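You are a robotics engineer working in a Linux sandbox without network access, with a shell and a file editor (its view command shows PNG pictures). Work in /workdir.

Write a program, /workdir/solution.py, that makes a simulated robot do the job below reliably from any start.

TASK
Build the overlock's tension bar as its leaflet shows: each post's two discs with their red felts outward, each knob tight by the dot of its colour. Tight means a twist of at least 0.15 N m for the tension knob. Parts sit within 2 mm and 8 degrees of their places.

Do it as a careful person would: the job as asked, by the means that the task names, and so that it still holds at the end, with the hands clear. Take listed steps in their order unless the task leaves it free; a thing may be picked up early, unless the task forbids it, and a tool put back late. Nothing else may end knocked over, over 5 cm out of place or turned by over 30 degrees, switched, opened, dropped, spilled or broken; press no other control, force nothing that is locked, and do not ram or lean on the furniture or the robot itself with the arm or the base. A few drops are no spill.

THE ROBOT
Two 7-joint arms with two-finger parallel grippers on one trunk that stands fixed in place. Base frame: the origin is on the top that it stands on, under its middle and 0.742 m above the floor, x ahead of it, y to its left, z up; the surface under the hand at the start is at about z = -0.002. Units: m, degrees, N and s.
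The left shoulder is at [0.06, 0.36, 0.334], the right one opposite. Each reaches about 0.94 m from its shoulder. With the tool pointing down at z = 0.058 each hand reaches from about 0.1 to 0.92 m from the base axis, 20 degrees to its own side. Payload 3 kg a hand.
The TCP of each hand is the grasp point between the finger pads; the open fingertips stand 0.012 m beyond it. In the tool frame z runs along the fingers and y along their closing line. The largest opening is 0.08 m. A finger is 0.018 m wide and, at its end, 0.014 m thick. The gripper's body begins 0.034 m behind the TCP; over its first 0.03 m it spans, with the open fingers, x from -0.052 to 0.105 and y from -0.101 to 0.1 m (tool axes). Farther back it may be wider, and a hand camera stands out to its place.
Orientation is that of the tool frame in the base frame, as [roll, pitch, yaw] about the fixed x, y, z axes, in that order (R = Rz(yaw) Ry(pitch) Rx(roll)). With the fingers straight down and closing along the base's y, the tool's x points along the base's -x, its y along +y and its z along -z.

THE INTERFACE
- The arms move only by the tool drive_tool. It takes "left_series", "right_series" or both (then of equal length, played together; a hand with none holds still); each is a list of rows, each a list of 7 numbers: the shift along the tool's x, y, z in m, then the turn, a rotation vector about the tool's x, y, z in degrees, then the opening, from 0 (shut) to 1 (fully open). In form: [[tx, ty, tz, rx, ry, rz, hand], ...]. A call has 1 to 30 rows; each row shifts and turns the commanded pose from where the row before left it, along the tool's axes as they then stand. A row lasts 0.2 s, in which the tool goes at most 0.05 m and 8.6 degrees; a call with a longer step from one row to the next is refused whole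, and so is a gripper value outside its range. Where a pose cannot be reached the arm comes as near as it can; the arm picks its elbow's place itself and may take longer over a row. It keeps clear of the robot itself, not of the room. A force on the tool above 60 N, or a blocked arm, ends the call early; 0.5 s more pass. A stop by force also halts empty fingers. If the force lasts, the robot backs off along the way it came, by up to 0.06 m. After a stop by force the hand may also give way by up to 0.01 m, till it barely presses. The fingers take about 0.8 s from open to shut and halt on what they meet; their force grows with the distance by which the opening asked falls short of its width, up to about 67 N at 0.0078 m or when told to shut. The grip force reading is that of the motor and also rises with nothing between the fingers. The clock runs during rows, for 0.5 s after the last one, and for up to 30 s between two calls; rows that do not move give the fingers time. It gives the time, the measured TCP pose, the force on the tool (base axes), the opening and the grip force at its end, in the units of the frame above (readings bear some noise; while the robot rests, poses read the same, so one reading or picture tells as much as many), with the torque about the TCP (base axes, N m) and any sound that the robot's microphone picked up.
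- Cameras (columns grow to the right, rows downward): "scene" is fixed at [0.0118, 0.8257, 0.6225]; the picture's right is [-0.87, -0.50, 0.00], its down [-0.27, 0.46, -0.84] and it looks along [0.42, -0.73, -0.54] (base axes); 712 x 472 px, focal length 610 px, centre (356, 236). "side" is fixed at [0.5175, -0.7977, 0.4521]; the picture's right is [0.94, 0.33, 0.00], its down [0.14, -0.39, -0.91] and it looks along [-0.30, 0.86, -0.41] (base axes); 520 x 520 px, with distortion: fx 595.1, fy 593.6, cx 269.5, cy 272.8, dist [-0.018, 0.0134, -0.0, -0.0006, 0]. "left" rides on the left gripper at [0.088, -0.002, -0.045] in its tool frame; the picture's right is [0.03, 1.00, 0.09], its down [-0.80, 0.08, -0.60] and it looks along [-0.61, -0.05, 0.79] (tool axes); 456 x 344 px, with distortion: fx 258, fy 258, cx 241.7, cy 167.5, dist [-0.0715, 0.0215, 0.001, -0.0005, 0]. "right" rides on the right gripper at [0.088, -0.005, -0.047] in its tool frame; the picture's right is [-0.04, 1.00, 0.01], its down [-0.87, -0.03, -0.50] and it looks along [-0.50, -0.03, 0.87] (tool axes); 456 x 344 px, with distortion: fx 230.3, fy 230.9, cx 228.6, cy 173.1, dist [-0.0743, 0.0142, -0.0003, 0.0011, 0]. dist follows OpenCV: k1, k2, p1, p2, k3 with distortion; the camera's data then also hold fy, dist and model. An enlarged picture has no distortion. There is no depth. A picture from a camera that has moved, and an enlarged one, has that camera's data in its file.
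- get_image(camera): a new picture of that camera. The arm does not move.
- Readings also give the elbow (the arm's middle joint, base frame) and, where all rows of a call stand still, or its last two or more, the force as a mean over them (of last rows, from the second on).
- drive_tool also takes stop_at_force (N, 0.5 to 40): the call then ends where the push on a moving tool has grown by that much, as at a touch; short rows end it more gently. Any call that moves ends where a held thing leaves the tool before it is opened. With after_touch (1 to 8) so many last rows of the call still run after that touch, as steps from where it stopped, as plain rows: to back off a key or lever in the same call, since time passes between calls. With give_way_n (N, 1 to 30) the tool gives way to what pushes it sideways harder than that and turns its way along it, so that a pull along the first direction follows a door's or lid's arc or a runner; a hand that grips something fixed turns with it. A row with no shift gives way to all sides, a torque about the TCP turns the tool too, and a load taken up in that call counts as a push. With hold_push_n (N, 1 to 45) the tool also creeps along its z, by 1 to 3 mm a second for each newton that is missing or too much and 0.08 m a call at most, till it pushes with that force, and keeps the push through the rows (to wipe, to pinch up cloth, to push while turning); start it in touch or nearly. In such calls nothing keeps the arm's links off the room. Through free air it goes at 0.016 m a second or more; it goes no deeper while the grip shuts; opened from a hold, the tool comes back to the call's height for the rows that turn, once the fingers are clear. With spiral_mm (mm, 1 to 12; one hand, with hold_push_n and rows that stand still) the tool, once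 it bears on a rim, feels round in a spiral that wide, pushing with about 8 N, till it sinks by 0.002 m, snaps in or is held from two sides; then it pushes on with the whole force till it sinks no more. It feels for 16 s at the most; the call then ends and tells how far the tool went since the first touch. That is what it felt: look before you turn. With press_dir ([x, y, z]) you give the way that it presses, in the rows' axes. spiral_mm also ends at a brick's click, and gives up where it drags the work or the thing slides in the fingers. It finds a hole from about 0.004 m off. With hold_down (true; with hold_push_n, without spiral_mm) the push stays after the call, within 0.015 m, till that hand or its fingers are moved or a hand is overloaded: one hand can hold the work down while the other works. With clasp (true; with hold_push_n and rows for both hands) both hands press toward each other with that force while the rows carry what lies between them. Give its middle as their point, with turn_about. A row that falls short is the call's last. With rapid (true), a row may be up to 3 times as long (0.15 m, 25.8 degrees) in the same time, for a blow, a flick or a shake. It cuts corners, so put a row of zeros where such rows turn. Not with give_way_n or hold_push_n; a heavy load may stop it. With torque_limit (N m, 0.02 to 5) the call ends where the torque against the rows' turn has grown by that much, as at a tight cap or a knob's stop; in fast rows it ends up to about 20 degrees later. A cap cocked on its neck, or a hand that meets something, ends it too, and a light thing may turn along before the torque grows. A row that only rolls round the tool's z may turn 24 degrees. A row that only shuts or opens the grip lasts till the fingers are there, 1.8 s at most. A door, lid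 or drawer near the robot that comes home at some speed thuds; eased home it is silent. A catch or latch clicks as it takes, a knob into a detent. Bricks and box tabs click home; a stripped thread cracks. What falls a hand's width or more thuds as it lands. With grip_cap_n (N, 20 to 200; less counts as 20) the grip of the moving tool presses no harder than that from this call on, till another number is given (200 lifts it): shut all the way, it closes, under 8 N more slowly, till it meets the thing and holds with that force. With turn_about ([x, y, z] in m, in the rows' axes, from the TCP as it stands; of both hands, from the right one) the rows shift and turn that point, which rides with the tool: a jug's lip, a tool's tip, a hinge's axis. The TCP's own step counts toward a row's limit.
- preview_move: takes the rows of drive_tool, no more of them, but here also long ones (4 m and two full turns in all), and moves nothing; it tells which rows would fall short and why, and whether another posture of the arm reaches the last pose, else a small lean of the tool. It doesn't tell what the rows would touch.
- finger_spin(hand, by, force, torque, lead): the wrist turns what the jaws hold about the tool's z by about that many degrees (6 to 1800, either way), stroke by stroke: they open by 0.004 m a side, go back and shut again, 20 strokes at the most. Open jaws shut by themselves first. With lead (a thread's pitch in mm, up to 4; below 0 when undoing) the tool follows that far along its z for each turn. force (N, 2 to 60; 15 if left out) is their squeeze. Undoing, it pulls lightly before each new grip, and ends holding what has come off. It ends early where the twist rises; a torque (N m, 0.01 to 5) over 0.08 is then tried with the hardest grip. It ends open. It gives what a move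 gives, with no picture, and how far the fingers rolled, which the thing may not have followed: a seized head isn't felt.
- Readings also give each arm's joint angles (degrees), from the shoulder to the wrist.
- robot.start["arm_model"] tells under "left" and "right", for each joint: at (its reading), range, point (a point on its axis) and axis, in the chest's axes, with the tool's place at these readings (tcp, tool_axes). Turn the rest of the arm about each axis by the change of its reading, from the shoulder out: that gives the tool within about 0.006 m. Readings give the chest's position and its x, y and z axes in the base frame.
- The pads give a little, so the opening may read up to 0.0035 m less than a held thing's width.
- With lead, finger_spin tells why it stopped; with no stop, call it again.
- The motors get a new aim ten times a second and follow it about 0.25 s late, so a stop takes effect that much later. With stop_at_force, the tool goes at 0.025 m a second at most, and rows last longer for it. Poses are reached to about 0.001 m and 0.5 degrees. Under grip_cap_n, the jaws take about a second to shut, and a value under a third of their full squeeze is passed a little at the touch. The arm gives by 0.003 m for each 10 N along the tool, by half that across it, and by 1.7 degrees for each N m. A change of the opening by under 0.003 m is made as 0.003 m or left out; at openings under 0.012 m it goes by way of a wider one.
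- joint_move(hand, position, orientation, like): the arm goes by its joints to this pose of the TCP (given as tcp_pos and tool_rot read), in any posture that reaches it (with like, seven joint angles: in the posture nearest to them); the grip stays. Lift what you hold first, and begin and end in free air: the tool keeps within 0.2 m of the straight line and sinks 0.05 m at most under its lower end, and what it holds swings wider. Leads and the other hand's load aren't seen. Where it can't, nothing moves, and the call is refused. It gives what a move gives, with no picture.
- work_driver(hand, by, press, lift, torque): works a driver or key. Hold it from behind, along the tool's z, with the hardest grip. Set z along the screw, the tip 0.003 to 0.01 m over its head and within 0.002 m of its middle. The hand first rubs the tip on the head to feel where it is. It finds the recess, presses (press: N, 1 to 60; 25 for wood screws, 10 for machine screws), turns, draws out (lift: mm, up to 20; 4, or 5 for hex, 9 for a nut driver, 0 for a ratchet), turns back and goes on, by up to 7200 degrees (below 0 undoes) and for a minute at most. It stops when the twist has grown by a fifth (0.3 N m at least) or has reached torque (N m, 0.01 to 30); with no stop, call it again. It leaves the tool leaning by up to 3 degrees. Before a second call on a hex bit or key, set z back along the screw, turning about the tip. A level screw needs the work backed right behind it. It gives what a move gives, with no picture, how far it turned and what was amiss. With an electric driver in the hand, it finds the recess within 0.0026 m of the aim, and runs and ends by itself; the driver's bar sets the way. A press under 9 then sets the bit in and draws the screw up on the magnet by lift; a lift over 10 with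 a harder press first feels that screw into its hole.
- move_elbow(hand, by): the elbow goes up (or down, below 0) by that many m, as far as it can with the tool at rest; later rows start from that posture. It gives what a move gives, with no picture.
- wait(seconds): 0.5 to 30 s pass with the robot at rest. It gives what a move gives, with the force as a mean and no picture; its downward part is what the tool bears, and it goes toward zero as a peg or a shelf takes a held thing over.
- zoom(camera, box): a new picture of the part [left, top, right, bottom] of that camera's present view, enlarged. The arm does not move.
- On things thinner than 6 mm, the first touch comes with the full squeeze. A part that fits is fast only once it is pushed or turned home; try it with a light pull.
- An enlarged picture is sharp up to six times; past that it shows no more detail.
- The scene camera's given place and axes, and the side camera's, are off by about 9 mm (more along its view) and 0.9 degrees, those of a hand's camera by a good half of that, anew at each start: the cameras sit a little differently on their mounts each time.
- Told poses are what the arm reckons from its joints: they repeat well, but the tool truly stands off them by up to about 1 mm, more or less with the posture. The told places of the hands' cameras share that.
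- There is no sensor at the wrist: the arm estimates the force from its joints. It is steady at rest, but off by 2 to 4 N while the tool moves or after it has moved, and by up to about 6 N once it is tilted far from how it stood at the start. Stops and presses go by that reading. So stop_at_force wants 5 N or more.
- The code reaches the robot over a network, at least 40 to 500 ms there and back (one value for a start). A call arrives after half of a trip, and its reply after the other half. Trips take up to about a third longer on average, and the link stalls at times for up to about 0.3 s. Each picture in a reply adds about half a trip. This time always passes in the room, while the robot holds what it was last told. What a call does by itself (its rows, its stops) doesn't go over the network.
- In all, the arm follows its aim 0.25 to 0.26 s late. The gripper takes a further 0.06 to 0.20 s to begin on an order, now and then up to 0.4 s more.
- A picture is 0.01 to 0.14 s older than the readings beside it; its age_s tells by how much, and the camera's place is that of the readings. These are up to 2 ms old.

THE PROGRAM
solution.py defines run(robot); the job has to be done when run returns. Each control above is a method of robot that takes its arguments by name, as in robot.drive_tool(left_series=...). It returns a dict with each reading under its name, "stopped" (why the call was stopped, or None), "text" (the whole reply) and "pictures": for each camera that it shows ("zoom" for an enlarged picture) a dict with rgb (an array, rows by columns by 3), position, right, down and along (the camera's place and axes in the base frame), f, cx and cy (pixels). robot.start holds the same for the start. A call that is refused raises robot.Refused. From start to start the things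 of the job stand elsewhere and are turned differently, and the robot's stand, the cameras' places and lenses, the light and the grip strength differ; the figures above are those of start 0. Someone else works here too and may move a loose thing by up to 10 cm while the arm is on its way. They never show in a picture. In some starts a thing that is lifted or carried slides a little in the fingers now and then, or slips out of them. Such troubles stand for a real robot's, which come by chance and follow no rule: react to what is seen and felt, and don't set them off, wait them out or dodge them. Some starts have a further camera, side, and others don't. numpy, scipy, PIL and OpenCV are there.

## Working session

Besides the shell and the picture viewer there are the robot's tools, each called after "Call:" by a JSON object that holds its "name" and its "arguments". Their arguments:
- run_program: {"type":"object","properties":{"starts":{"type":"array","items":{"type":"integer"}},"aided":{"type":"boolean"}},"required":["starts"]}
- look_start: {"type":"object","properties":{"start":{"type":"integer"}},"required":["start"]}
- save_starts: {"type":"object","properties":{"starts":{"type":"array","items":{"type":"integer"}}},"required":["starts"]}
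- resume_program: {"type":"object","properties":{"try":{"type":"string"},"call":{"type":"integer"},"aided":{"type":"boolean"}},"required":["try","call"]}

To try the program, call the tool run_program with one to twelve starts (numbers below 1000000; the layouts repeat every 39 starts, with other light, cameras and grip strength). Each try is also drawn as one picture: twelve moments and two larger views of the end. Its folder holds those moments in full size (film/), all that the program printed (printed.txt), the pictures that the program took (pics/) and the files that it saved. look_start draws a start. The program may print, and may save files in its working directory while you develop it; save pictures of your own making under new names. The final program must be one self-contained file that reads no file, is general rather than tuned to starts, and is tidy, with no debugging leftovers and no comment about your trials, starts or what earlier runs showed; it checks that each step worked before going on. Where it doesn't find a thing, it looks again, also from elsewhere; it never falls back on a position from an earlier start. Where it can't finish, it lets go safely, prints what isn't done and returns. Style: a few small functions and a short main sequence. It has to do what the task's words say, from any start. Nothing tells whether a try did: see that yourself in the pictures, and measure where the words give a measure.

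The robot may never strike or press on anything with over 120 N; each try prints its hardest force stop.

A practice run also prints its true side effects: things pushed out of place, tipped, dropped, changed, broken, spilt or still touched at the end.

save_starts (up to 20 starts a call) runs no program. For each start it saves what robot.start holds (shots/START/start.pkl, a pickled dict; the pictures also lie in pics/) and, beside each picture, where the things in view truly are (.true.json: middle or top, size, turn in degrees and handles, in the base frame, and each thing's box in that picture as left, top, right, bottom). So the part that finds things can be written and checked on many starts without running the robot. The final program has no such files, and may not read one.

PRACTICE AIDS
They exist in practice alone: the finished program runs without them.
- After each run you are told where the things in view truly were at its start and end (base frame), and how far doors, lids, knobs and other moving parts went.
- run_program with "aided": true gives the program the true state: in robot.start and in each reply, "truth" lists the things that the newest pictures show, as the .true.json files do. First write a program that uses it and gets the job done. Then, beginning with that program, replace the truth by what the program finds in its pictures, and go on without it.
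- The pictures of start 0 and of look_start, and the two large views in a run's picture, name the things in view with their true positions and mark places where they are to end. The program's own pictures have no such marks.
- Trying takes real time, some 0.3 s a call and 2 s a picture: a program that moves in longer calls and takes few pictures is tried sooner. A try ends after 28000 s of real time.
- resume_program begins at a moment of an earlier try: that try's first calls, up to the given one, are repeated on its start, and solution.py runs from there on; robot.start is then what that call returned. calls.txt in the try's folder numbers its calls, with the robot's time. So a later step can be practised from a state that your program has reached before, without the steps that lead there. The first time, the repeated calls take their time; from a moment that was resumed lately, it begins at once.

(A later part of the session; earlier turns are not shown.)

```bash
cd /workdir && ls && ls src tmp tools runs && wc -l src/* && cat src/00_geom.py src/10_arm.py
```

```text
lib0.py
pics
runs
shots
solution.py
src
start0
tmp
tools
runs:
002_start0
004_start0
005_start0
006_start0
006_start17
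006_start19
006_start4
007_start47
007_start8
007_start86
008_start86
009_start0
010_start0
011_start0
012_start0
013_start0
014_start0
015_start0
016_start0
017_start0
018_start0
019_start0
020_start0
021_start0

src:
00_geom.py
10_arm.py
20_edges.py
30_shapes.py
dev_rec.py

tmp:
a.png
b.png
ba.pkl
ba.py
c.png
collect.py
d.py
exp.py
exp_common.py
exp_common2.py
f.py
gba.pkl
gba.py
pg.py
sol.py
v.py

tools:
calls.py
dev.py
dump.py
dump2.py
mont.py
  132 src/00_geom.py
  103 src/10_arm.py
  115 src/20_edges.py
   65 src/30_shapes.py
   33 src/dev_rec.py
  448 total
"""Builds the overlock's tension bar: two discs, a spring and a knob on each of its four posts."""
import itertools
from dataclasses import dataclass
from functools import cached_property

import cv2
import numpy as np
from scipy import ndimage, optimize
from scipy.spatial.transform import Rotation

MM = 0.001
UP = np.array([0.0, 0.0, 1.0])


class Trouble(Exception):
    """A step did not work as it should."""


# ---------------------------------------------------------------- geometry

def pose(rotation=np.eye(3), place=(0, 0, 0)):
    matrix = np.eye(4)
    matrix[:3, :3], matrix[:3, 3] = rotation, place
    return matrix


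def turn(vector):
    """Rotation matrix of a rotation vector in degrees."""
    return Rotation.from_rotvec(np.array(vector, float), degrees=True).as_matrix()


def turn_of(rotation):
    return Rotation.from_matrix(rotation[:3, :3]).as_rotvec(degrees=True)


def apply(matrix, points):
    return np.asarray(points) @ matrix[:3, :3].T + matrix[:3, 3]


def shifted(matrix, by):
    return pose(place=by) @ matrix


def nudged(matrix, change):
    """A pose shifted by three lengths in mm and turned about its own origin by a rotation vector."""
    return pose(turn(change[3:]) @ matrix[:3, :3], matrix[:3, 3] + np.multiply(change[:3], MM))


def unit(vectors):
    return vectors / np.maximum(np.linalg.norm(vectors, axis=-1, keepdims=True), 1e-12)


def length(vectors):
    return np.linalg.norm(vectors, axis=-1)


def angle_between(a, b):
    return np.degrees(np.arccos(np.clip(unit(a) @ unit(b), -1, 1)))


def swing(a, b):
    """The smallest rotation that takes direction a to direction b."""
    return turn(unit(np.cross(a, b)) * angle_between(a, b))


def wrap(degrees, middle=0.0):
    return (degrees - middle + 180) % 360 - 180 + middle


def hanging(heading, pitch=0.0):
    """Tool axes with the fingers down; the camera looks along the heading, and pitch swings the fingers toward it."""
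    return turn(UP * heading) @ np.diag([-1.0, 1.0, -1.0]) @ turn([0, pitch, 0])


inverse = np.linalg.inv


def told_pose(picture):
    axes = np.array([picture["right"], picture["down"], picture["along"]]).T
    return pose(Rotation.from_matrix(axes).as_matrix(), picture["position"])


class View:
    """An undistorted picture of a hand's camera, with the poses of that camera and that hand."""

    def __init__(self, picture, arm):
        self.rgb, self.gap = picture["rgb"], arm.gap
        self.tool = told_pose(picture) @ inverse(arm.mount)
        self.pose = self.tool @ arm.camera
        self.f, self.middle = picture["f"], np.array([picture["cx"], picture["cy"]]) - 0.5

    @property
    def eye(self):
        return self.pose[:3, 3]

    @cached_property
    def logs(self):
        """Smoothed log colours, in which an edge is as strong in shade as in light."""
        return np.log(cv2.GaussianBlur(np.float32(self.rgb), (0, 0), 1.2) + 20)

    def project(self, points):
        local = (points - self.eye) @ self.pose[:3, :3]
        return local[..., :2] / np.maximum(local[..., 2:], 1e-6) * self.f + self.middle

    def rays(self, pixels):
        flat = (np.asarray(pixels) - self.middle) / self.f
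        return unit(np.concatenate([flat, np.ones_like(flat[..., :1])], -1) @ self.pose[:3, :3].T)

    def on_level(self, pixels, z):
        rays = self.rays(pixels)
        return self.eye + rays * (z - self.eye[2]) / np.minimum(rays[..., 2:], -1e-3)

    def scale(self, point):
        """Pixels per metre at a point."""
        return self.f / ((point - self.eye) @ self.pose[:3, 2])

    def shows(self, pixels, margin=2):
        return np.all((pixels >= margin) & (pixels < np.array(self.rgb.shape[1::-1]) - 1 - margin), -1)

    def sees(self, points):
        """Which points are in the picture and not behind a finger."""
        local, eye = apply(inverse(self.tool), points), apply(inverse(self.tool), self.eye)
        share = np.clip((np.array([[-9], [0], [9]]) * MM - local[:, 0]) / (eye[0] - local[:, 0]), 0, 1)
        x, y, z = np.moveaxis(local + (eye - local) * share[..., None], -1, 0) / MM
        beyond = abs(y) - self.gap / MM / 2
        hidden = (abs(x) < 9.5) & (z < 11.5) & (beyond > -0.7) & (beyond < 16.5 - np.minimum(z, 0) / 2)
        return ~hidden.any(0) & self.shows(self.project(points), 4)


def sample(image, pixels):
    """Bilinear values of an image at a two-dimensional array of pixel places."""
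    return cv2.remap(image, np.float32(pixels), None, cv2.INTER_LINEAR, borderMode=cv2.BORDER_REPLICATE)


# ---------------------------------------------------------------- one arm with its camera

FULL_GAP = 0.08


class Arm:
    def __init__(self, robot, side):
        self.robot, self.side, self.sign = robot, side, 1 if side == "left" else -1
        start = robot.start
        self.shoulder = np.array([0.06, 0.36 * self.sign, 0.334])
        self.read(start, resync=True)
        self.opening = self.gap
        self.lens = robot.get_image(camera=side)["pictures"][side]
        self.camera = self.mount = inverse(self.pose) @ told_pose(self.lens)

    def read(self, reply, resync=False):
        rotation = Rotation.from_euler("xyz", reply[f"{self.side}_tool_rot"], degrees=True).as_matrix()
        self.pose = pose(rotation, reply[f"{self.side}_tcp_pos"])
        self.gap = reply[f"{self.side}_finger_gap"]
        self.force = np.array(reply[f"{self.side}_wrist_force"])
        self.torque = np.array(reply[f"{self.side}_wrist_torque"])
        self.joints = np.array(reply[f"{self.side}_joint angles"])
        stopped = reply["stopped"] or ("out of reach" if "out of reach" in reply["text"] else None)
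        if resync or stopped:
            self.aim = self.pose
        return stopped

    @property
    def place(self):
        return self.pose[:3, 3]

    def polar(self, tool):
        """Reach, bearing and height about the shoulder, and the heading within the wrist's range."""
        x, y, z = tool[:3, 3] - self.shoulder
        bearing = np.degrees(np.arctan2(y, x))
        heading = np.degrees(np.arctan2(-tool[0, 1], tool[1, 1]))
        return np.array([np.hypot(x, y), bearing, z, wrap(heading, bearing - 45 * self.sign)])

    def path(self, start, goal, step, twist):
        """Poses from start to goal: short ways run straight, long ones swing round the shoulder."""
        a, b = self.polar(start), self.polar(goal)
        way = goal[:3, 3] - start[:3, 3]
        tilt = turn_of(turn(UP * -b[3]) @ goal[:3, :3] @ start[:3, :3].T @ turn(UP * a[3]))
        arc = length((b - a)[:3] * [1, np.radians(max(a[0], b[0])), 1])
        count = int(max(arc / step, np.hypot(b[3] - a[3], length(tilt)) / twist)) + 1
        for t in np.arange(1, count + 1) / count:
            reach, bearing, z, heading = a + (b - a) * t
            place = self.shoulder + turn(UP * bearing) @ [reach, 0, z]
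            rotation = turn(UP * heading) @ turn(tilt * t) @ turn(UP * -a[3]) @ start[:3, :3]
            yield pose(rotation, place if length(way[:2]) > 0.06 else start[:3, 3] + way * t)

    def rows(self, goals, step, twist=7.5):
        poses = [self.aim]
        for goal in goals:
            poses += self.path(poses[-1], goal, step, twist)
        steps = [inverse(a) @ b for a, b in zip(poses, poses[1:])]
        return [[*map(float, s[:3, 3]), *map(float, turn_of(s)), min(self.opening / FULL_GAP, 1.0)] for s in steps]

    def drive(self, rows, **options):
        """Plays rows; returns why the arm stopped, or None."""
        for first in range(0, len(rows), 30):
            for row in rows[first:first + 30]:
                self.aim = self.aim @ pose(turn(row[3:6]), row[:3])
            stopped = self.read(self.robot.drive_tool(**{f"{self.side}_series": rows[first:first + 30]}, **options))
            if stopped:
                return stopped
        return None

    def move(self, *goals, step=0.04, rest=2, **options):
        rows = self.rows(goals, step)
        return self.drive(rows + [[0.0] * 6 + rows[-1][6:]] * rest, **options)

    def set_opening(self, opening, **options):
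        self.opening = float(opening)
        return self.drive([[0.0] * 6 + [min(self.opening / FULL_GAP, 1.0)]] * 2, **options)

    def zoom(self, box):
        height, width = self.lens["rgb"].shape[:2]
        box = np.clip(box, 0, [width, height, width, height])
        reply = self.robot.zoom(camera=self.side, box=[float(edge) for edge in box])
        return View(reply["pictures"]["zoom"], self)

    def pixel(self, point):
        """Where a point lies in the plain picture, and the pixels per metre there."""
        local = apply(inverse(self.pose @ self.camera), point)
        flat = local[:2] / max(local[2], 1e-3)
        k1, k2 = self.lens.get("dist", [0, 0])[:2]
        bend = 1 + k1 * (flat @ flat) + k2 * (flat @ flat) ** 2
        return flat * bend * self.lens["f"] + [self.lens["cx"], self.lens["cy"]], self.lens["f"] * length(local) / max(local[2], 1e-3) ** 2

    def sees(self, point, radius):
        pixel, scale = self.pixel(point)
        return bool(np.all(pixel > radius * scale) and np.all(pixel < np.array(self.lens["rgb"].shape[1::-1]) - radius * scale))

    def look(self, point, radius):
        """An enlarged picture of the ball with this radius about a point."""
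        size = np.array(self.lens["rgb"].shape[1::-1])
        pixel, scale = self.pixel(point)
        half = size * np.clip(radius * scale / size[1], 1 / 12, 1 / 2)
        middle = np.clip(pixel, half, size - half)
        return self.zoom([*(middle - half), *(middle + half)])
```

```bash
cd /workdir && cat src/20_edges.py src/30_shapes.py src/dev_rec.py
```

```text
# ---------------------------------------------------------------- fitting outlines to pictures
# An outline is an array [point, 2, 3]: points on a thing's edges, each with a second point just along the edge.

def ring(radius, z=0.0, count=48, middle=(0, 0)):
    angles = np.linspace(0, 2 * np.pi, count, endpoint=False)[:, None] + [0, 1e-3]
    return np.stack([middle[0] + radius * np.cos(angles), middle[1] + radius * np.sin(angles), z + 0 * angles], -1)


def line(start, end, count):
    share = np.linspace(0, 1, count)[:, None, None] + [[0], [1e-3]]
    return np.multiply(start, 1 - share) + np.multiply(end, share)


def edge_pixels(view, outline):
    pixels = view.project(outline)
    return pixels[:, 0], unit(pixels[:, 1] - pixels[:, 0])[:, ::-1] * [1, -1]


def best_shift(view, outline, reach, grain):
    """The shift across the line of sight, within reach, that lays an outline best on the picture's edges."""
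    middle = outline[:, 0].mean(0)
    scale = view.scale(middle)
    logs = cv2.GaussianBlur(view.logs, (0, 0), 0.6 * grain * scale) * np.float32(grain * scale / 8)
    du, dv = cv2.Sobel(logs, -1, 1, 0), cv2.Sobel(logs, -1, 0, 1)
    tensor = np.stack([(du * du).sum(2), (du * dv).sum(2), (dv * dv).sum(2)], -1)
    steps = np.arange(-int(reach / grain), int(reach / grain) + 1) * grain
    shifts = np.array([s for s in itertools.product(steps, steps) if np.hypot(*s) <= reach])
    pixels, normals = edge_pixels(view, outline)
    places = pixels + shifts[:, None] * scale
    uu, uv, vv = np.moveaxis(sample(tensor, places), -1, 0)
    across = uu * normals[:, 0] ** 2 + 2 * uv * normals[:, 0] * normals[:, 1] + vv * normals[:, 1] ** 2
    strength = np.sqrt(uu + vv)
    score = ((across / (uu + vv + 1e-9)) ** 6 * strength / (strength + 0.04) * view.shows(places)).mean(1)
    return view.pose[:3, :2] @ shifts[score.argmax()], score.max()


def nearest_edges(view, outline, reach):
    """For each point of an outline: the picture's edge within reach (pixels), the normal, and how sure it is (0 to 1)."""
    pixels, normals = edge_pixels(view, outline)
    if not len(pixels):
        return pixels, normals, np.zeros(0)
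    span = np.clip(reach, 2, 60)[:, None] + 1
    steps = np.arange(-int(2 * span.max()), int(2 * span.max()) + 1) / 2
    places = pixels[:, None] + normals[:, None] * steps[:, None]
    along = (normals[:, ::-1] * [1, -1])[:, None]
    profile = sum(sample(view.logs, places + along * k) for k in (-2, 0, 2)) / 3
    slope = length(ndimage.gaussian_filter1d(profile, 1.5, axis=1, order=1, mode="nearest")) * 2
    before, here, after = slope[:, :-2], slope[:, 1:-1], slope[:, 2:]
    sure = here ** 2 / (here ** 2 + 0.015 ** 2) * (here >= before) * (here > after) * (abs(steps[1:-1]) < span)
    pick = np.arange(len(pixels)), (sure * here ** 0.3 * np.exp(-(steps[1:-1] / span) ** 2)).argmax(1)
    fine = (after - before)[pick] / np.maximum(2 * (2 * here - before - after)[pick], 1e-9)
    found = pixels + normals * (steps[1:-1][pick[1]] + np.clip(fine, -1, 1) / 2)[:, None]
    return found, normals, sure[pick] * view.shows(found, 3)


def misses(view, outline, edges):
    """Distances in pixels from an outline's points to their edges."""
    return ((view.project(outline[:, 0]) - edges[0]) * edges[1]).sum(1)


def jacobian(function, at):
    value = function(at)
    return value, np.array([(function(at + step) - value) / 1e-3 for step in np.eye(len(at)) * 1e-3]).T


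class Match:
    """A shape's outline paired with the edges near it in one view."""

    def __init__(self, shape, guess, view, reach):
        self.view = view
        self.outline, play = shape.outline(view, guess)
        scale = view.scale(guess[:3, 3]) * MM
        self.edges = nearest_edges(view, apply(guess, self.outline), np.maximum(reach, 1.5 * play) * scale)
        self.noise = np.hypot(play * scale, 0.5)
        self.limit = np.maximum(self.noise, reach * scale / 3)

    def errors(self, guess):
        return misses(self.view, apply(guess, self.outline), self.edges)

    def weights(self, errors):
        return self.edges[2] / self.noise / np.sqrt(1 + (errors / self.limit) ** 2)

    def agreement(self, guess):
        return self.edges[2] / (1 + (self.errors(guess) / self.noise / 1.5) ** 4)


def fit(shape, guess, views, spread, change=np.zeros(6), reaches=(0.8, 0.6, 0.5, 0.4, 0.35, 0.35)):
    """The pose near a guess (spread: six sigmas, mm and degrees) that suits the views best, and how well (0 to 1)."""
    for reach in reaches:
        matches = [Match(shape, nudged(guess, change), view, reach) for view in views]
        for _ in range(2):
            normal, pull = np.diag(1.0 / np.square(spread)), change / np.square(spread)
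            for match in matches:
                errors, slopes = jacobian(lambda c: match.errors(nudged(guess, c)), change)
                weighted = slopes.T * match.weights(errors) ** 2 / 4
                normal, pull = normal + weighted @ slopes, pull + weighted @ errors
            change = change - np.linalg.solve(normal, pull)
    agreement = np.concatenate([match.agreement(nudged(guess, change)) for match in matches])
    return nudged(guess, change), agreement.sum() / max(len(agreement), 30)


def catch(shape, guess, view, spread, reach=5 * MM, depths=(0, -1.5, 1.5, -3, 3)):
    """Like fit, for one view and a guess that may be some millimetres off."""
    outline = apply(guess, shape.outline(view, guess)[0])
    if len(outline) < 10:
        return guess, 0.0
    shift = best_shift(view, outline, reach, max(reach / 14, 0.3 * MM))[0]
    ray = unit(guess[:3, 3] + shift - view.eye)
    weighted = ray / np.square(spread[:3])
    shift -= ray * (weighted @ shift) / (weighted @ ray)
    shifts = [shift + ray * depth * MM for depth in depths]
    shifts = [s + best_shift(view, outline + s, 1.21 * MM, 0.2 * MM)[0] for s in shifts]
    return max((fit(shape, guess, [view], spread, np.r_[s / MM, 0, 0, 0]) for s in shifts), key=lambda found: found[1])


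# ---------------------------------------------------------------- the shapes of the things (sizes in mm)

class Round:
    """A part that is round about its z axis: its profile (z, radius), and its circular edges (radius, z, play)."""

    def __init__(self, name, profile, rings, flank_play=None):
        self.name, self.profile, self.flank_play = name, np.array(profile, float), flank_play
        self.radius, self.half = self.profile[:, 1].max() * MM, self.profile[-1, 0] * MM
        circles = [ring(radius, z, int(20 + 3.7 * radius)) for radius, z, _ in rings]
        self.edges = np.concatenate(circles)
        self.play = np.repeat([play for *_, play in rings], [len(circle) for circle in circles])

    def silhouette(self, eye):
        """Where the line of sight grazes a cylinder's flank, or a dome."""
        if self.flank_play:
            side, end = unit(np.cross(eye, UP)) * self.radius / MM, UP * (self.half / MM - 1)
            count = int(9 * length(unit(eye)[:2]) ** 2)
            return np.concatenate([line(side - end, side + end, count), line(-side - end, end - side, count)])
        circle = ring(1, 0, 70)
        pick = (abs(eye[2]) * self.profile[:, 1] - np.sign(eye[2]) * np.outer(circle[:, 0] @ eye, self.profile[:, 0])).argmax(1)
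        z, radius = self.profile[pick].T
        return (circle * radius[:, None, None] + UP * z[:, None, None])[radius * MM < self.radius]

    def outline(self, view, placed):
        """The edges that a view can see, in the part's frame, and the play of each point."""
        eye = apply(inverse(placed), view.eye) / MM
        points = self.edges[:, :1]
        toward = points + unit(eye - points) * np.array([[0.4], [1], [2], [4], [8]])
        free = np.all(length(toward[..., :2]) > np.interp(toward[..., 2], *self.profile.T, 0, 0), 1)
        grazed = self.silhouette(eye)
        edges = np.concatenate([self.edges[free], grazed]) * MM
        play = np.r_[self.play[free], [self.flank_play or 0.1] * len(grazed)]
        seen = view.sees(apply(placed, edges[:, 0]))
        return edges[seen], play[seen]


DISC = Round("disc", [(-2, 7.5), (-1.5, 10), (-0.35, 12), (0.9, 13.4), (2, 13.4)],
             [(11.47, 2.05, 0.06), (4.43, 2.1, 0.06), (3.27, 2, 0.1), (13.43, 2, 0.1), (13.43, 0.9, 0.2), (3.27, -2.08, 0.06)])
SPRING = Round("spring", [(-8, 8.9), (8, 8.9)],
               [(radius, z * end, play) for end in (-1, 1) for radius, z, play in [(8.95, 8, 0.1), (3.24, 8, 0.1), (8.95, 6, 0.2)]], 0.7)
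KNOB = Round("knob", [(-9, 13.1), (9, 13.1)], [(7.45, 9.5, 0.15), (13.15, 9, 0.4), (13.15, -8.8, 0.4), (3.3, -9, 0.3)], 0.4)

COLOURS = ("yellow", "red", "green", "blue")
POSTS = np.array([[x, 0, 38.3] for x in (-93, -31, 31, 93)]) * MM
DOTS = POSTS * [1, 0, 0] - [0, 27 * MM, 0]
BAR_TOP = 22 * MM


class BarShape:
    """The bar's dots and the ends of its bare posts; its frame lies on its top, midway between the posts."""

    def __init__(self):
        self.bare = [True] * 4

    def outline(self, view, placed):
        eye = apply(inverse(placed), view.eye) / MM
        pieces = [ring(7.87, 0, 40, dot / MM) for dot in DOTS]
        for top in POSTS[self.bare] / MM:
            side = unit(np.cross(eye - top, UP)) * 2.95
            pieces += [ring(2.0, top[2], 24, top)] + [line(top + s - 2 * UP, top + s - 7 * UP, 6) for s in (side, -side)]
        edges = np.concatenate(pieces) * MM
        seen = view.sees(apply(placed, edges[:, 0]))
        return edges[seen], np.full(seen.sum(), 0.08)


import pickle as _pickle, time as _time, traceback as _tb
class Recorder:
    def __init__(s, robot):
        s._r = robot; s.start = robot.start; s.Refused = robot.Refused; s.log = [('start', {}, s._pack(robot.start), None)]; s.tag = None; s.truth = robot.start.get('truth'); s.t = 0
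    def _pack(s, r):
        r = dict(r); r['pictures'] = {k: dict(v, rgb=cv2.imencode('.png', v['rgb'], [cv2.IMWRITE_PNG_COMPRESSION, 1])[1].tobytes()) for k, v in r.get('pictures', {}).items()}
        return r
    def __getattr__(s, name):
        f = getattr(s._r, name)
        def call(**kw):
            try: r = f(**kw)
            except s._r.Refused as e:
                s.log.append((name, kw, {'refused': str(e)}, s.tag)); raise
            s.log.append((name, kw, s._pack(r), s.tag)); s.truth = r.get('truth'); s.t = r.get('t', s.t); s.last = r
            return r
        return call
    def save(s):
        _pickle.dump(s.log, open('log.pkl', 'wb'))
_run = run
def run(robot):
    np.set_printoptions(precision=4, suppress=True, linewidth=200)
    rec = Recorder(robot); t0 = _time.time()
    import builtins, io
    global print
    out = []
    def print(*a, **k):
        out.append('[%d %.0fs] ' % (len(rec.log) - 1, rec.t) + ' '.join(map(str, a)))
    try: _run(rec)
    except Exception: out.append(_tb.format_exc()); builtins.print('CRASH', out[-1][-300:])
    finally:
        rec.save(); open('out.txt', 'w').write('\n'.join(out) + '\n'); builtins.print('real %.0f s' % (_time.time() - t0), out[-1][:200] if out else '')
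```

```bash
cd /workdir && cat tmp/exp_common.py tmp/exp_common2.py tools/dev.py tools/calls.py tools/mont.py
```

```text
CAL={'left':[0.314,-0.074,-0.589,-4.036,-0.079,-5.451,237.184,22.64,19.263,81.303],'right':[-0.101,0.384,-0.291,1.997,2.343,-4.327,236.893,22.243,19.324,81.015]}
def setup(robot):
    arms = [Arm(robot, 'left'), Arm(robot, 'right')]
    for a in arms:
        x=np.array(CAL[a.side]); a.camera=a.mount@pose(turn(x[:3]),x[3:6]*MM); a.B=pose(turn(UP*x[9]),x[6:9]*MM)@pose(place=[0,0.027,0])
    return arms
park = lambda a: pose(hanging(a.sign * 25), [0.42, a.sign * 0.53, 0.42])
def top(a,i): return apply(a.B,np.array([(i-1.5)*62,0,38.3])*MM)
def say(a,what): print(what,a.side[0],a.place*1000,'F',a.force,'T',a.torque,'gap %.1f'%(a.gap*1000),a.robot.last.get('stopped'),'|',a.robot.last['text'].split('\n')[0][:400])
def settle(a,T):
    for k in range(4):
        e=T[:3,3]-a.place
        if length(e[:2])<0.2*MM: break
        a.move(shifted(a.aim,e),rest=1)
    say(a,'settled %d %s'%(k,(T[:3,3]-a.place)*1000))
def pick(a,p,h,w,z,cap=None):
    T=pose(hanging(h),[*p,z]); a.opening=w+0.008
    a.move(shifted(T,UP*0.1),shifted(T,UP*0.02)); a.look(np.array([*p,z]),0.03)
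    a.move(T,step=0.005,stop_at_force=8); say(a,'down')
    a.set_opening(0,**({'grip_cap_n':cap} if cap else {})); say(a,'shut')
    a.move(shifted(T,UP*0.02),step=0.005,rest=0); a.move(shifted(T,UP*0.1)); say(a,'up'); a.look(a.place-UP*0.008,0.025)
def over(a,i,h,below):
    T=pose(hanging(h),top(a,i)+UP*(below+0.002)); a.move(shifted(T,UP*0.04),T); settle(a,T); a.look(top(a,i),0.025); return T

def fmt(P): return '%s ax %s'%((P[:3,3]*1000).round(2),np.degrees(np.arcsin(P[:2,2])).round(1))
def extra(robot): return " ".join(l for l in robot.last["text"].split("\n") if not l.startswith(("left","right","chest","truth","t:"))).replace("(the readings are from after the stop); the commanded pose is now the measured one","").replace("; the commanded pose now lies on the row's line, as far along as the tool got","")
def say(a,what): print(what,a.side[0],a.place*1000,'F',a.force,'T',a.torque,'gap %.1f'%(a.gap*1000),extra(a.robot)[:400])
def still(a,n,**kw):
    a.drive([[0.0]*6+[a.opening/FULL_GAP]]*n,**kw); a.aim=a.pose
def held(a,shape,H):
    v=a.look((a.pose@H)[:3,3],0.017); P,s=catch(shape,v.tool@H,v,[1,1,3,4,4,1]); H=inverse(v.tool)@P; print('  held',fmt(H),'%.2f'%s); return H
def grab(a,shape,P,h,depth):
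    a.opening=2*shape.radius+0.008
    for dz in (0.10,0.03):
        a.move(pose(hanging(h),P[:3,3]+UP*(depth+dz))); v=a.look(P[:3,3],0.02); P,s=catch(shape,P,v,[2,2,1,3,3,1]); print('  seen',fmt(P),'%.2f'%s)
    T=pose(hanging(h),P[:3,3]+UP*depth); a.move(T,step=0.005,stop_at_force=8); H=inverse(a.pose)@P; H[1,3]=0
    a.set_opening(0); say(a,'shut'); a.move(shifted(T,UP*0.01),step=0.005,rest=0); a.move(shifted(T,UP*0.1))
    return held(a,shape,H)
def barfit(a,i):
    sh=BarShape(); v=a.look(top(a,i)-UP*0.015,0.04); v2=a.look(top(a,i),0.015)
    a.B,s=fit(sh,a.B,[v,v2],[2,2,.3,.05,.05,1],reaches=(3,2,1,.6,.4,.35)); print('  bar',top(a,i)*1000,'%.2f'%s)
def above(a,shape,H,i,h):
    def tool(z):
        R=hanging(h); ax=R@H[:3,2]; R=swing(ax*np.sign(ax[2]),UP)@R
        return pose(R,top(a,i)+UP*(z+shape.half)-R@H[:3,3])
    a.move(tool(0.05),tool(0.018)); barfit(a,i); H=held(a,shape,H)
    a.move(tool(0.002),step=0.008); settle(a,tool(0.002)); return H,tool
def thread(a,shape,H,i,h,seat):
    H,tool=above(a,shape,H,i,h)
    a.move(shifted(a.aim,-UP*0.008),step=0.002,stop_at_force=6); say(a,'enter'); held(a,shape,H)
    a.move(shifted(a.aim,UP*(tool(seat-0.0383)[2,3]-a.place[2])),step=0.005,stop_at_force=6); say(a,'down'); held(a,shape,H)
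    a.set_opening(2*shape.radius+0.008); a.move(tool(0.03)); v=a.look(top(a,i)-UP*0.025,0.025)
    P,s=catch(shape,tool(seat-0.0383)@H,v,[.5,.5,3,3,3,1]); print('  lies',fmt(inverse(a.B)@P),s); a.move(tool(0.06))
def say(a,what): print(what,a.side[0],a.place*1000,'h %.0f'%a.polar(a.pose)[3],np.degrees(a.pose[:2,2]).round(1),'F',a.force,'T',a.torque,'gap %.1f'%(a.gap*1000),extra(a.robot)[:300])
def roll(a,by,step=10,dz=0,**kw):
    n=int(abs(by)/step); s=a.drive([[0,0,dz/n,0,0,by/n,a.opening/FULL_GAP]]*n,**kw); say(a,'roll %d'%by); return s
def wait(a,t): a.read(a.robot.wait(seconds=t)); say(a,'wait')
def tell(a):
    a.look(a.place-UP*0.02,0.04); print('   truth',[(t['name'][-4:],t['centre'],t['yaw'],t['tilt']) for t in a.robot.truth if t['name'][-4:] in(' bar','knob')])
def spin(a,by,**kw):
    s=a.read(a.robot.finger_spin(hand=a.side,by=by,**kw),resync=True); say(a,'spin %s'%kw); a.opening=a.gap
    if a.gap<0.03: a.set_opening(0.036)
    return s
def centre(a,K,h,depth):
    v=a.look(K[:3,3],0.018); K,s=catch(KNOB,K,v,[3,3,1,1,1,1]); print('  knob',fmt(K),'%.2f'%s)
    T=pose(hanging(h),K[:3,3]+UP*depth); a.move(T); settle(a,T); return K
import sys, glob, pickle, re, cv2, numpy as np
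sys.path.insert(0,'/workdir/tools')
from mont import mont
np.set_printoptions(precision=3,suppress=True,linewidth=200)
def load(run):
    return pickle.load(open(run+'/log.pkl','rb'))
def pic(entry,cam='zoom'):
    p=entry[2]['pictures'][cam]; return dict(p,rgb=cv2.imdecode(np.frombuffer(p['rgb'],np.uint8),1))
def start_of(log):
    s=dict(log[0][2]); s['pictures']={k:pic(log[0],k) for k in s['pictures']}; return s
class Stub:
    def __init__(s,log): s.start=start_of(log)
def bgr(im,text=None):
    im=np.ascontiguousarray(im[:,:,::-1]); im=cv2.resize(im,(456,344)) if abs(im.shape[0]-344)>20 and text=='fit' else im
    if text: cv2.putText(im,str(text),(3,22),0,0.7,(0,255,255),2)
    return im
def source(upto='99'):
    return ''.join(open(f).read() for f in sorted(glob.glob('/workdir/src/[0-9]*.py')) if f.split('/')[-1][:2]<=upto)
def module(upto='99'):
    open('/workdir/tmp/sol.py','w').write(source(upto)); sys.path.insert(0,'/workdir/tmp'); import sol; return sol
CAL0={'left':[0.314,-0.074,-0.589,-4.036,-0.079,-5.451,237.184,22.64,19.263,81.303],'right':[-0.101,0.384,-0.291,1.997,2.343,-4.327,236.893,22.243,19.324,81.015]}
def draw(v,pts,im=None,col=(0,255,0),k=1):
    if im is None: im=cv2.resize(bgr(v.rgb),None,fx=k,fy=k,interpolation=cv2.INTER_CUBIC)
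    for p in v.project(pts).reshape(-1,2):
        if np.abs(p).max()<5000: cv2.circle(im,tuple(np.int32(((p+0.5)*k-0.5)*16)),12,col,-1,cv2.LINE_AA,4)
    return im
class FakeArm:
    def __init__(s,log,side,C=np.eye(4)):
        import sol
        s.log,s.side=log,side
        e=[e for e in log if side in e[2].get('pictures',{})][0]
        s.mount=sol.inverse(s.tool(0))@sol.told_pose(e[2]['pictures'][side]); s.camera=s.mount@C
    def reading(s,i):
        while 'left_tcp_pos' not in s.log[i][2]: i-=1
        return s.log[i][2]
    def tool(s,i):
        import sol
        r=s.reading(i); return sol.pose(sol.Rotation.from_euler('xyz',r[s.side+'_tool_rot'],degrees=True).as_matrix(),r[s.side+'_tcp_pos'])
    def view(s,i):
        import sol
        s.gap=s.reading(i)[s.side+'_finger_gap']; return sol.View(pic(s.log[i]),s)
def cal(x):
    import sol
    x=np.array(x); return sol.pose(sol.turn(x[:3]),x[3:6]*0.001)
def fmt(P):
    return '%s ax %s'%((P[:3,3]*1000).round(2),np.degrees(np.arcsin(P[:2,2])).round(1))
import sys; sys.path.insert(0,'/workdir/tools')
from dev import *
log=load(sys.argv[1]); a,b=int(sys.argv[2]),int(sys.argv[3])
for i in range(a,min(b+1,len(log))):
    n,kw,r,tag=log[i]
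    side='left' if ('left_series' in kw or kw.get('hand')=='left' or kw.get('camera')=='left') else 'right'
    k={x:(len(v) if 'series' in x else v) for x,v in kw.items() if x not in('box',)}
    extra=[l for l in r.get('text','').split('\n') if not re.match(r'(left_|right_|chest|t:|truth)',l)]
    if n=='zoom': print(i,n,side[0],tag if tag else ''); continue
    g=lambda x: np.array(r.get(f'{side}_{x}',0))
    print(i,n,k,'p',g('tcp_pos')*1000,'r',g('tool_rot'),'F',g('wrist_force'),'g',g('finger_gap')*1000,g('gripper_force'),*(['J',g('joint angles')] if len(sys.argv)>4 else []),' '.join(extra)[:300],r.get('refused',''))
import sys, cv2, numpy as np
def mont(files, out, cols=3, rot=False, scale=1.0, label=True):
    ims=[]
    for f in files:
        im=cv2.imread(f) if isinstance(f,str) else f
        if rot: im=np.ascontiguousarray(im[::-1,::-1])
        if scale!=1: im=cv2.resize(im,None,fx=scale,fy=scale,interpolation=cv2.INTER_AREA if scale<1 else cv2.INTER_CUBIC)
        if label and isinstance(f,str): cv2.putText(im,'/'.join(f.split('/')[-3:]).replace('pics/','').replace('.png',''),(3,12),0,0.4,(0,255,255),1)
        ims.append(im)
    H=max(i.shape[0] for i in ims);W=max(i.shape[1] for i in ims)
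    rows=(len(ims)+cols-1)//cols
    M=np.zeros((rows*H,cols*W,3),np.uint8)
    for k,i in enumerate(ims):
        M[k//cols*H:k//cols*H+i.shape[0],k%cols*W:k%cols*W+i.shape[1]]=i
    cv2.imwrite(out,M)
if __name__=='__main__':
    import argparse
    p=argparse.ArgumentParser();p.add_argument('out');p.add_argument('files',nargs='+');p.add_argument('-c',type=int,default=3);p.add_argument('-r',action='store_true');p.add_argument('-s',type=float,default=1)
    a=p.parse_args();mont(a.files,a.out,a.c,a.r,a.s)
```

```bash
cd /workdir && cat tmp/gba.py tmp/collect.py; cat tmp/v.py
```

```text
import sys; sys.path.insert(0,'tools')
from dev import *
S=module('20'); from sol import *
data=pickle.load(open('tmp/gba.pkl','rb'))
def finger(s,g,G): 
    y=s*(g*500+G[1]); return np.concatenate([line([G[0],y,G[2]-9],[G[0],y,G[2]-2],12),line([G[0],y-s*1.5,G[2]],[G[0],y-s*8,G[2]],12)])*MM
def post(i,G,eye):
    c=np.array([(i-1.5)*G[7],G[3],0]); t=unit(np.cross(eye/MM-c,UP))
    return np.concatenate([ring(G[8],0,40,[c[0],0]),ring(G[5],G[4],24,c[:2])]+[line(c+s*t*G[6]+UP*18,c+s*t*G[6]+UP*25,6) for s in (-1,1)])*MM
G=np.array([8.42,9.475,9.06,26.6,37.8,2.1,2.7,62,8]); cams=[]; K=len(G)
for (run,side),x in data.items():
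    log=load(run); arm=type('A',(),{})(); r=log[0][2]
    arm.mount=inverse(pose(Rotation.from_euler('xyz',r[side+'_tool_rot'],degrees=True).as_matrix(),r[side+'_tcp_pos']))@View(pic(log[0],side),np.eye(4)).told; k=-1; obs=[]
    for e in log:
        if e[0]=='zoom' and e[3][1]==side:
            if e[3][0]=='bar': k+=1
            if e[3][0]=='post' or (e[3][0]=='finger' and k>=0): obs.append([View(pic(e),np.eye(4)),e[3],k,None])
    cams.append([arm,obs,x,run,side])
def outl(arm,o,x,G):
    v,tag,k,_=o; C=pose(turn(x[:3]),x[3:6]*MM)
    if tag[0]=='finger': v.pose=arm.mount@C; return finger(tag[2],tag[3],G)
    B=pose(turn(UP*x[9]),x[6:9]*MM);E=x[10+6*k:16+6*k]
    T=v.told@inverse(arm.mount); v.pose=pose(turn(E[3:]*0.1)@T[:3,:3],T[:3,3]+E[:3]*MM)@arm.mount@C
    return apply(B,post(tag[3],G,apply(inverse(B),v.eye)))
def res(arm,obs,x,G):
    return np.concatenate([softened(misses(o[0],outl(arm,o,x,G),o[3])/0.7)*o[3][2] for o in obs]+[x[10:]/0.15,x[:3]/0.4,x[3:6]/5])
for it,reach in enumerate([.7,.6,0.5,0.5,0.4,0.3,0.3,0.3,0.3,.3,.3,.3]):
    N=K+46*len(cams); H=np.zeros((N,N)); b=np.zeros(N)
    for n,(arm,obs,x,_,_) in enumerate(cams):
        for o in obs: o[3]=nearest_edges(o[0],outl(arm,o,x,G),reach*MM)
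        z=np.r_[G,x]; r=res(arm,obs,x,G); J=np.array([(res(arm,obs,(z+d)[K:],(z+d)[:K])-r)/1e-4 for d in np.eye(K+46)*1e-4]).T
        ix=np.r_[0:K,K+46*n:K+46*n+46]; H[np.ix_(ix,ix)]+=J.T@J; b[ix]+=J.T@r
    d=-np.linalg.solve(H,b)*0.8; G+=d[:K]
    for n,c in enumerate(cams): c[2]=c[2]+d[K+46*n:K+46+46*n]
print(G,np.sqrt(np.diag(inverse(H)))[:K+10]); out=[]
for arm,obs,x,run,side in cams:
    fm=[np.median((misses(o[0],outl(arm,o,x,G),o[3])).reshape(2,12),1) for o in obs if o[1][0]=='finger']
    print(run[-7:],side,x[:10],x[10:].reshape(6,6).std(0),np.abs(fm).max(0)); data[run,side]=x
    for o in obs[3::9][:4]:
        O=outl(arm,o,x,G)[:,0]; P=O.mean(0); k=6/(o[0].scale(P)*MM); out.append(cv2.getRectSubPix(draw(o[0],O[::2],k=k),(300,260),tuple(map(float,o[0].project(P)*k))))
mont(out[::2][:15],'tmp/a.png',5)
pickle.dump(data,open('tmp/gba.pkl','wb'))


def survey_pose(arm, y, x=0.31, z=0.37, lean=0):
    axis = arm.camera[:3, 2]
    tool = pose(hanging(0, np.degrees(np.arctan2(-axis[0], axis[2])) - lean))
    return shifted(tool, np.array([x, y, z]) - apply(tool, arm.camera[:3, 3]))

def run(robot):
    arms = [Arm(robot, 'left'), Arm(robot, 'right')]
    things = {}
    def note():
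        for t in robot.truth or []:
            if 'centre' in t: things[(t['name'], tuple(np.round(np.array(t['centre'])[:2] / 0.01)))] = t
    note()
    park = lambda a: pose(hanging(a.sign * 25), [0.42, a.sign * 0.53, 0.40])
    for a in arms:
        print(a.move(shifted(a.aim, UP * (0.40 - a.place[2])), park(a)), a.joints)
    for a in arms:
        H, W = a.lens['rgb'].shape[:2]
        for y in (0.40, 0.24, 0.08):
            print(a.move(survey_pose(a, a.sign * y, lean=8)), a.joints)
            robot.tag = ('survey', a.side); a.zoom([0, 0, W, H]); note()
            for u, v in itertools.product((0.14, 0.42), (0, 0.28, 0.56)):
                robot.tag = ('tile', a.side); a.zoom([u * W, v * H, (u + 0.44) * W, (v + 0.44) * H])
            for t in list(things.values()):
                if 'bar' not in t['name'] and abs(np.clip(t['centre'][1], -0.45, 0.45) - a.sign * y) < 0.08:
                    robot.tag = ('far', a.side, t); a.look(np.array(t['centre']), 0.03)
            for s in (-1, 1):
                robot.tag = ('finger', a.side, s, a.gap); a.look(apply(a.pose, [0.009, s * (a.gap / 2 + 0.005), 0.008]), 0.014)
        bar = [t for t in things.values() if 'bar' in t['name']][0]
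        B = pose(turn(UP * bar['yaw']), [*bar['centre'][:2], bar['foot_top_z'][0]])
        bearing = a.polar(B)[1]
        for k, (rel, z, pitch) in enumerate([(0, 0.2, 20), (-60, 0.13, 0), (0, 0.13, 0), (60, 0.13, 0), (0, 0.085, 0), (0, 0.24, 0)]):
            a.opening = [0.08, 0.06, 0.04, 0.02, 0.027, 0.08][k]
            T = pose(hanging(bearing + rel, pitch), [*bar['centre'][:2], z])
            T = shifted(T, -T[:3, 0] * [1, 1, 0] * 0.02)
            print(a.move(T, rest=4), a.joints)
            robot.tag = ('bar', a.side, bar); a.zoom([0, 0, W, H])
            for i in range(4):
                P = apply(B, [(i - 1.5) * 0.064, -0.01, 0.03])
                if a.sees(P, 0.01):
                    robot.tag = ('post', a.side, bar, i); a.look(P, 0.033)
            for s in (-1, 1):
                robot.tag = ('finger', a.side, s, a.gap); a.look(apply(a.pose, [0.009, s * (a.gap / 2 + 0.005), 0.008]), 0.014)
        print(a.move(park(a)), a.joints)
import sys; sys.path.insert(0,'tools')
from dev import *
S=module('20'); from sol import *
data=pickle.load(open('tmp/gba.pkl','rb'))
def stereo_points(a, b):
    sift = cv2.SIFT_create(contrastThreshold=0.015)
    (ka, da), (kb, db) = (sift.detectAndCompute(cv2.cvtColor(v.rgb, cv2.COLOR_RGB2GRAY), None) for v in (a, b))
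    pairs = cv2.BFMatcher(crossCheck=True).match(da, db)
    ra, rb = a.rays([ka[m.queryIdx].pt for m in pairs]), b.rays([kb[m.trainIdx].pt for m in pairs])
    normal = np.cross(ra, rb)
    depth = (np.cross(b.eye - a.eye, rb) * normal).sum(1) / np.maximum(length(normal) ** 2, 1e-9)
    return (a.eye + ra * depth[:, None])[(abs(unit(normal) @ (b.eye - a.eye)) < 3 * MM) & (depth > 0.15) & (depth < 0.9)]
out=[]
for run in sorted(glob.glob('runs/006_*')):
    log=load(run); P=[]
    for side in ('left','right'):
        x=data[run,side]; C=pose(turn(x[:3]),x[3:6]*MM); table=x[8]*MM-0.0223
        V=[View(pic(e),C) for e in log if e[0]=='zoom' and e[3][:2]==('survey',side)]
        P+=[stereo_points(a,b) for a,b in zip(V,V[1:])]
    P=np.concatenate(P); Q=P[(P[:,2]>table+0.03)&(P[:,0]>0.3)]; print(run,len(P),len(Q))
    im=np.zeros((400,560,3),np.uint8)
    for p in P: cv2.circle(im,(int(280+p[1]*400),int(p[0]*400)),1,(255,255,255) if p[2]>table+0.03 else (0,0,255) if p[2]>-0.05 else (255,0,0))
    out.append(im)
    rng=np.random.default_rng(0)
    for k in range(3):
        if len(Q)<10: break
        T=Q[rng.integers(len(Q),size=(500,3))]; n=unit(np.cross(T[:,1]-T[:,0],T[:,2]-T[:,0])); ok=(abs(((Q[None]-T[:,:1])*n[:,None]).sum(-1))<0.002)&(length(n)>0.5)[:,None]
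        b=ok.sum(1).argmax(); I=Q[ok[b]]; Q=Q[~ok[b]]; n=np.linalg.svd(I-I.mean(0))[2][2]; n*=np.sign(n[2])
        print('  ',len(I),'lean %.1f az %.1f'%(np.degrees(np.arcsin(n[2])),np.degrees(np.arctan2(-n[1],-n[0]))),I.min(0),I.max(0),'foot x at y=0: %.3f'%((I.mean(0)@n-table*n[2])/n[0]))
mont(out,'tmp/a.png',2,scale=0.8)
```

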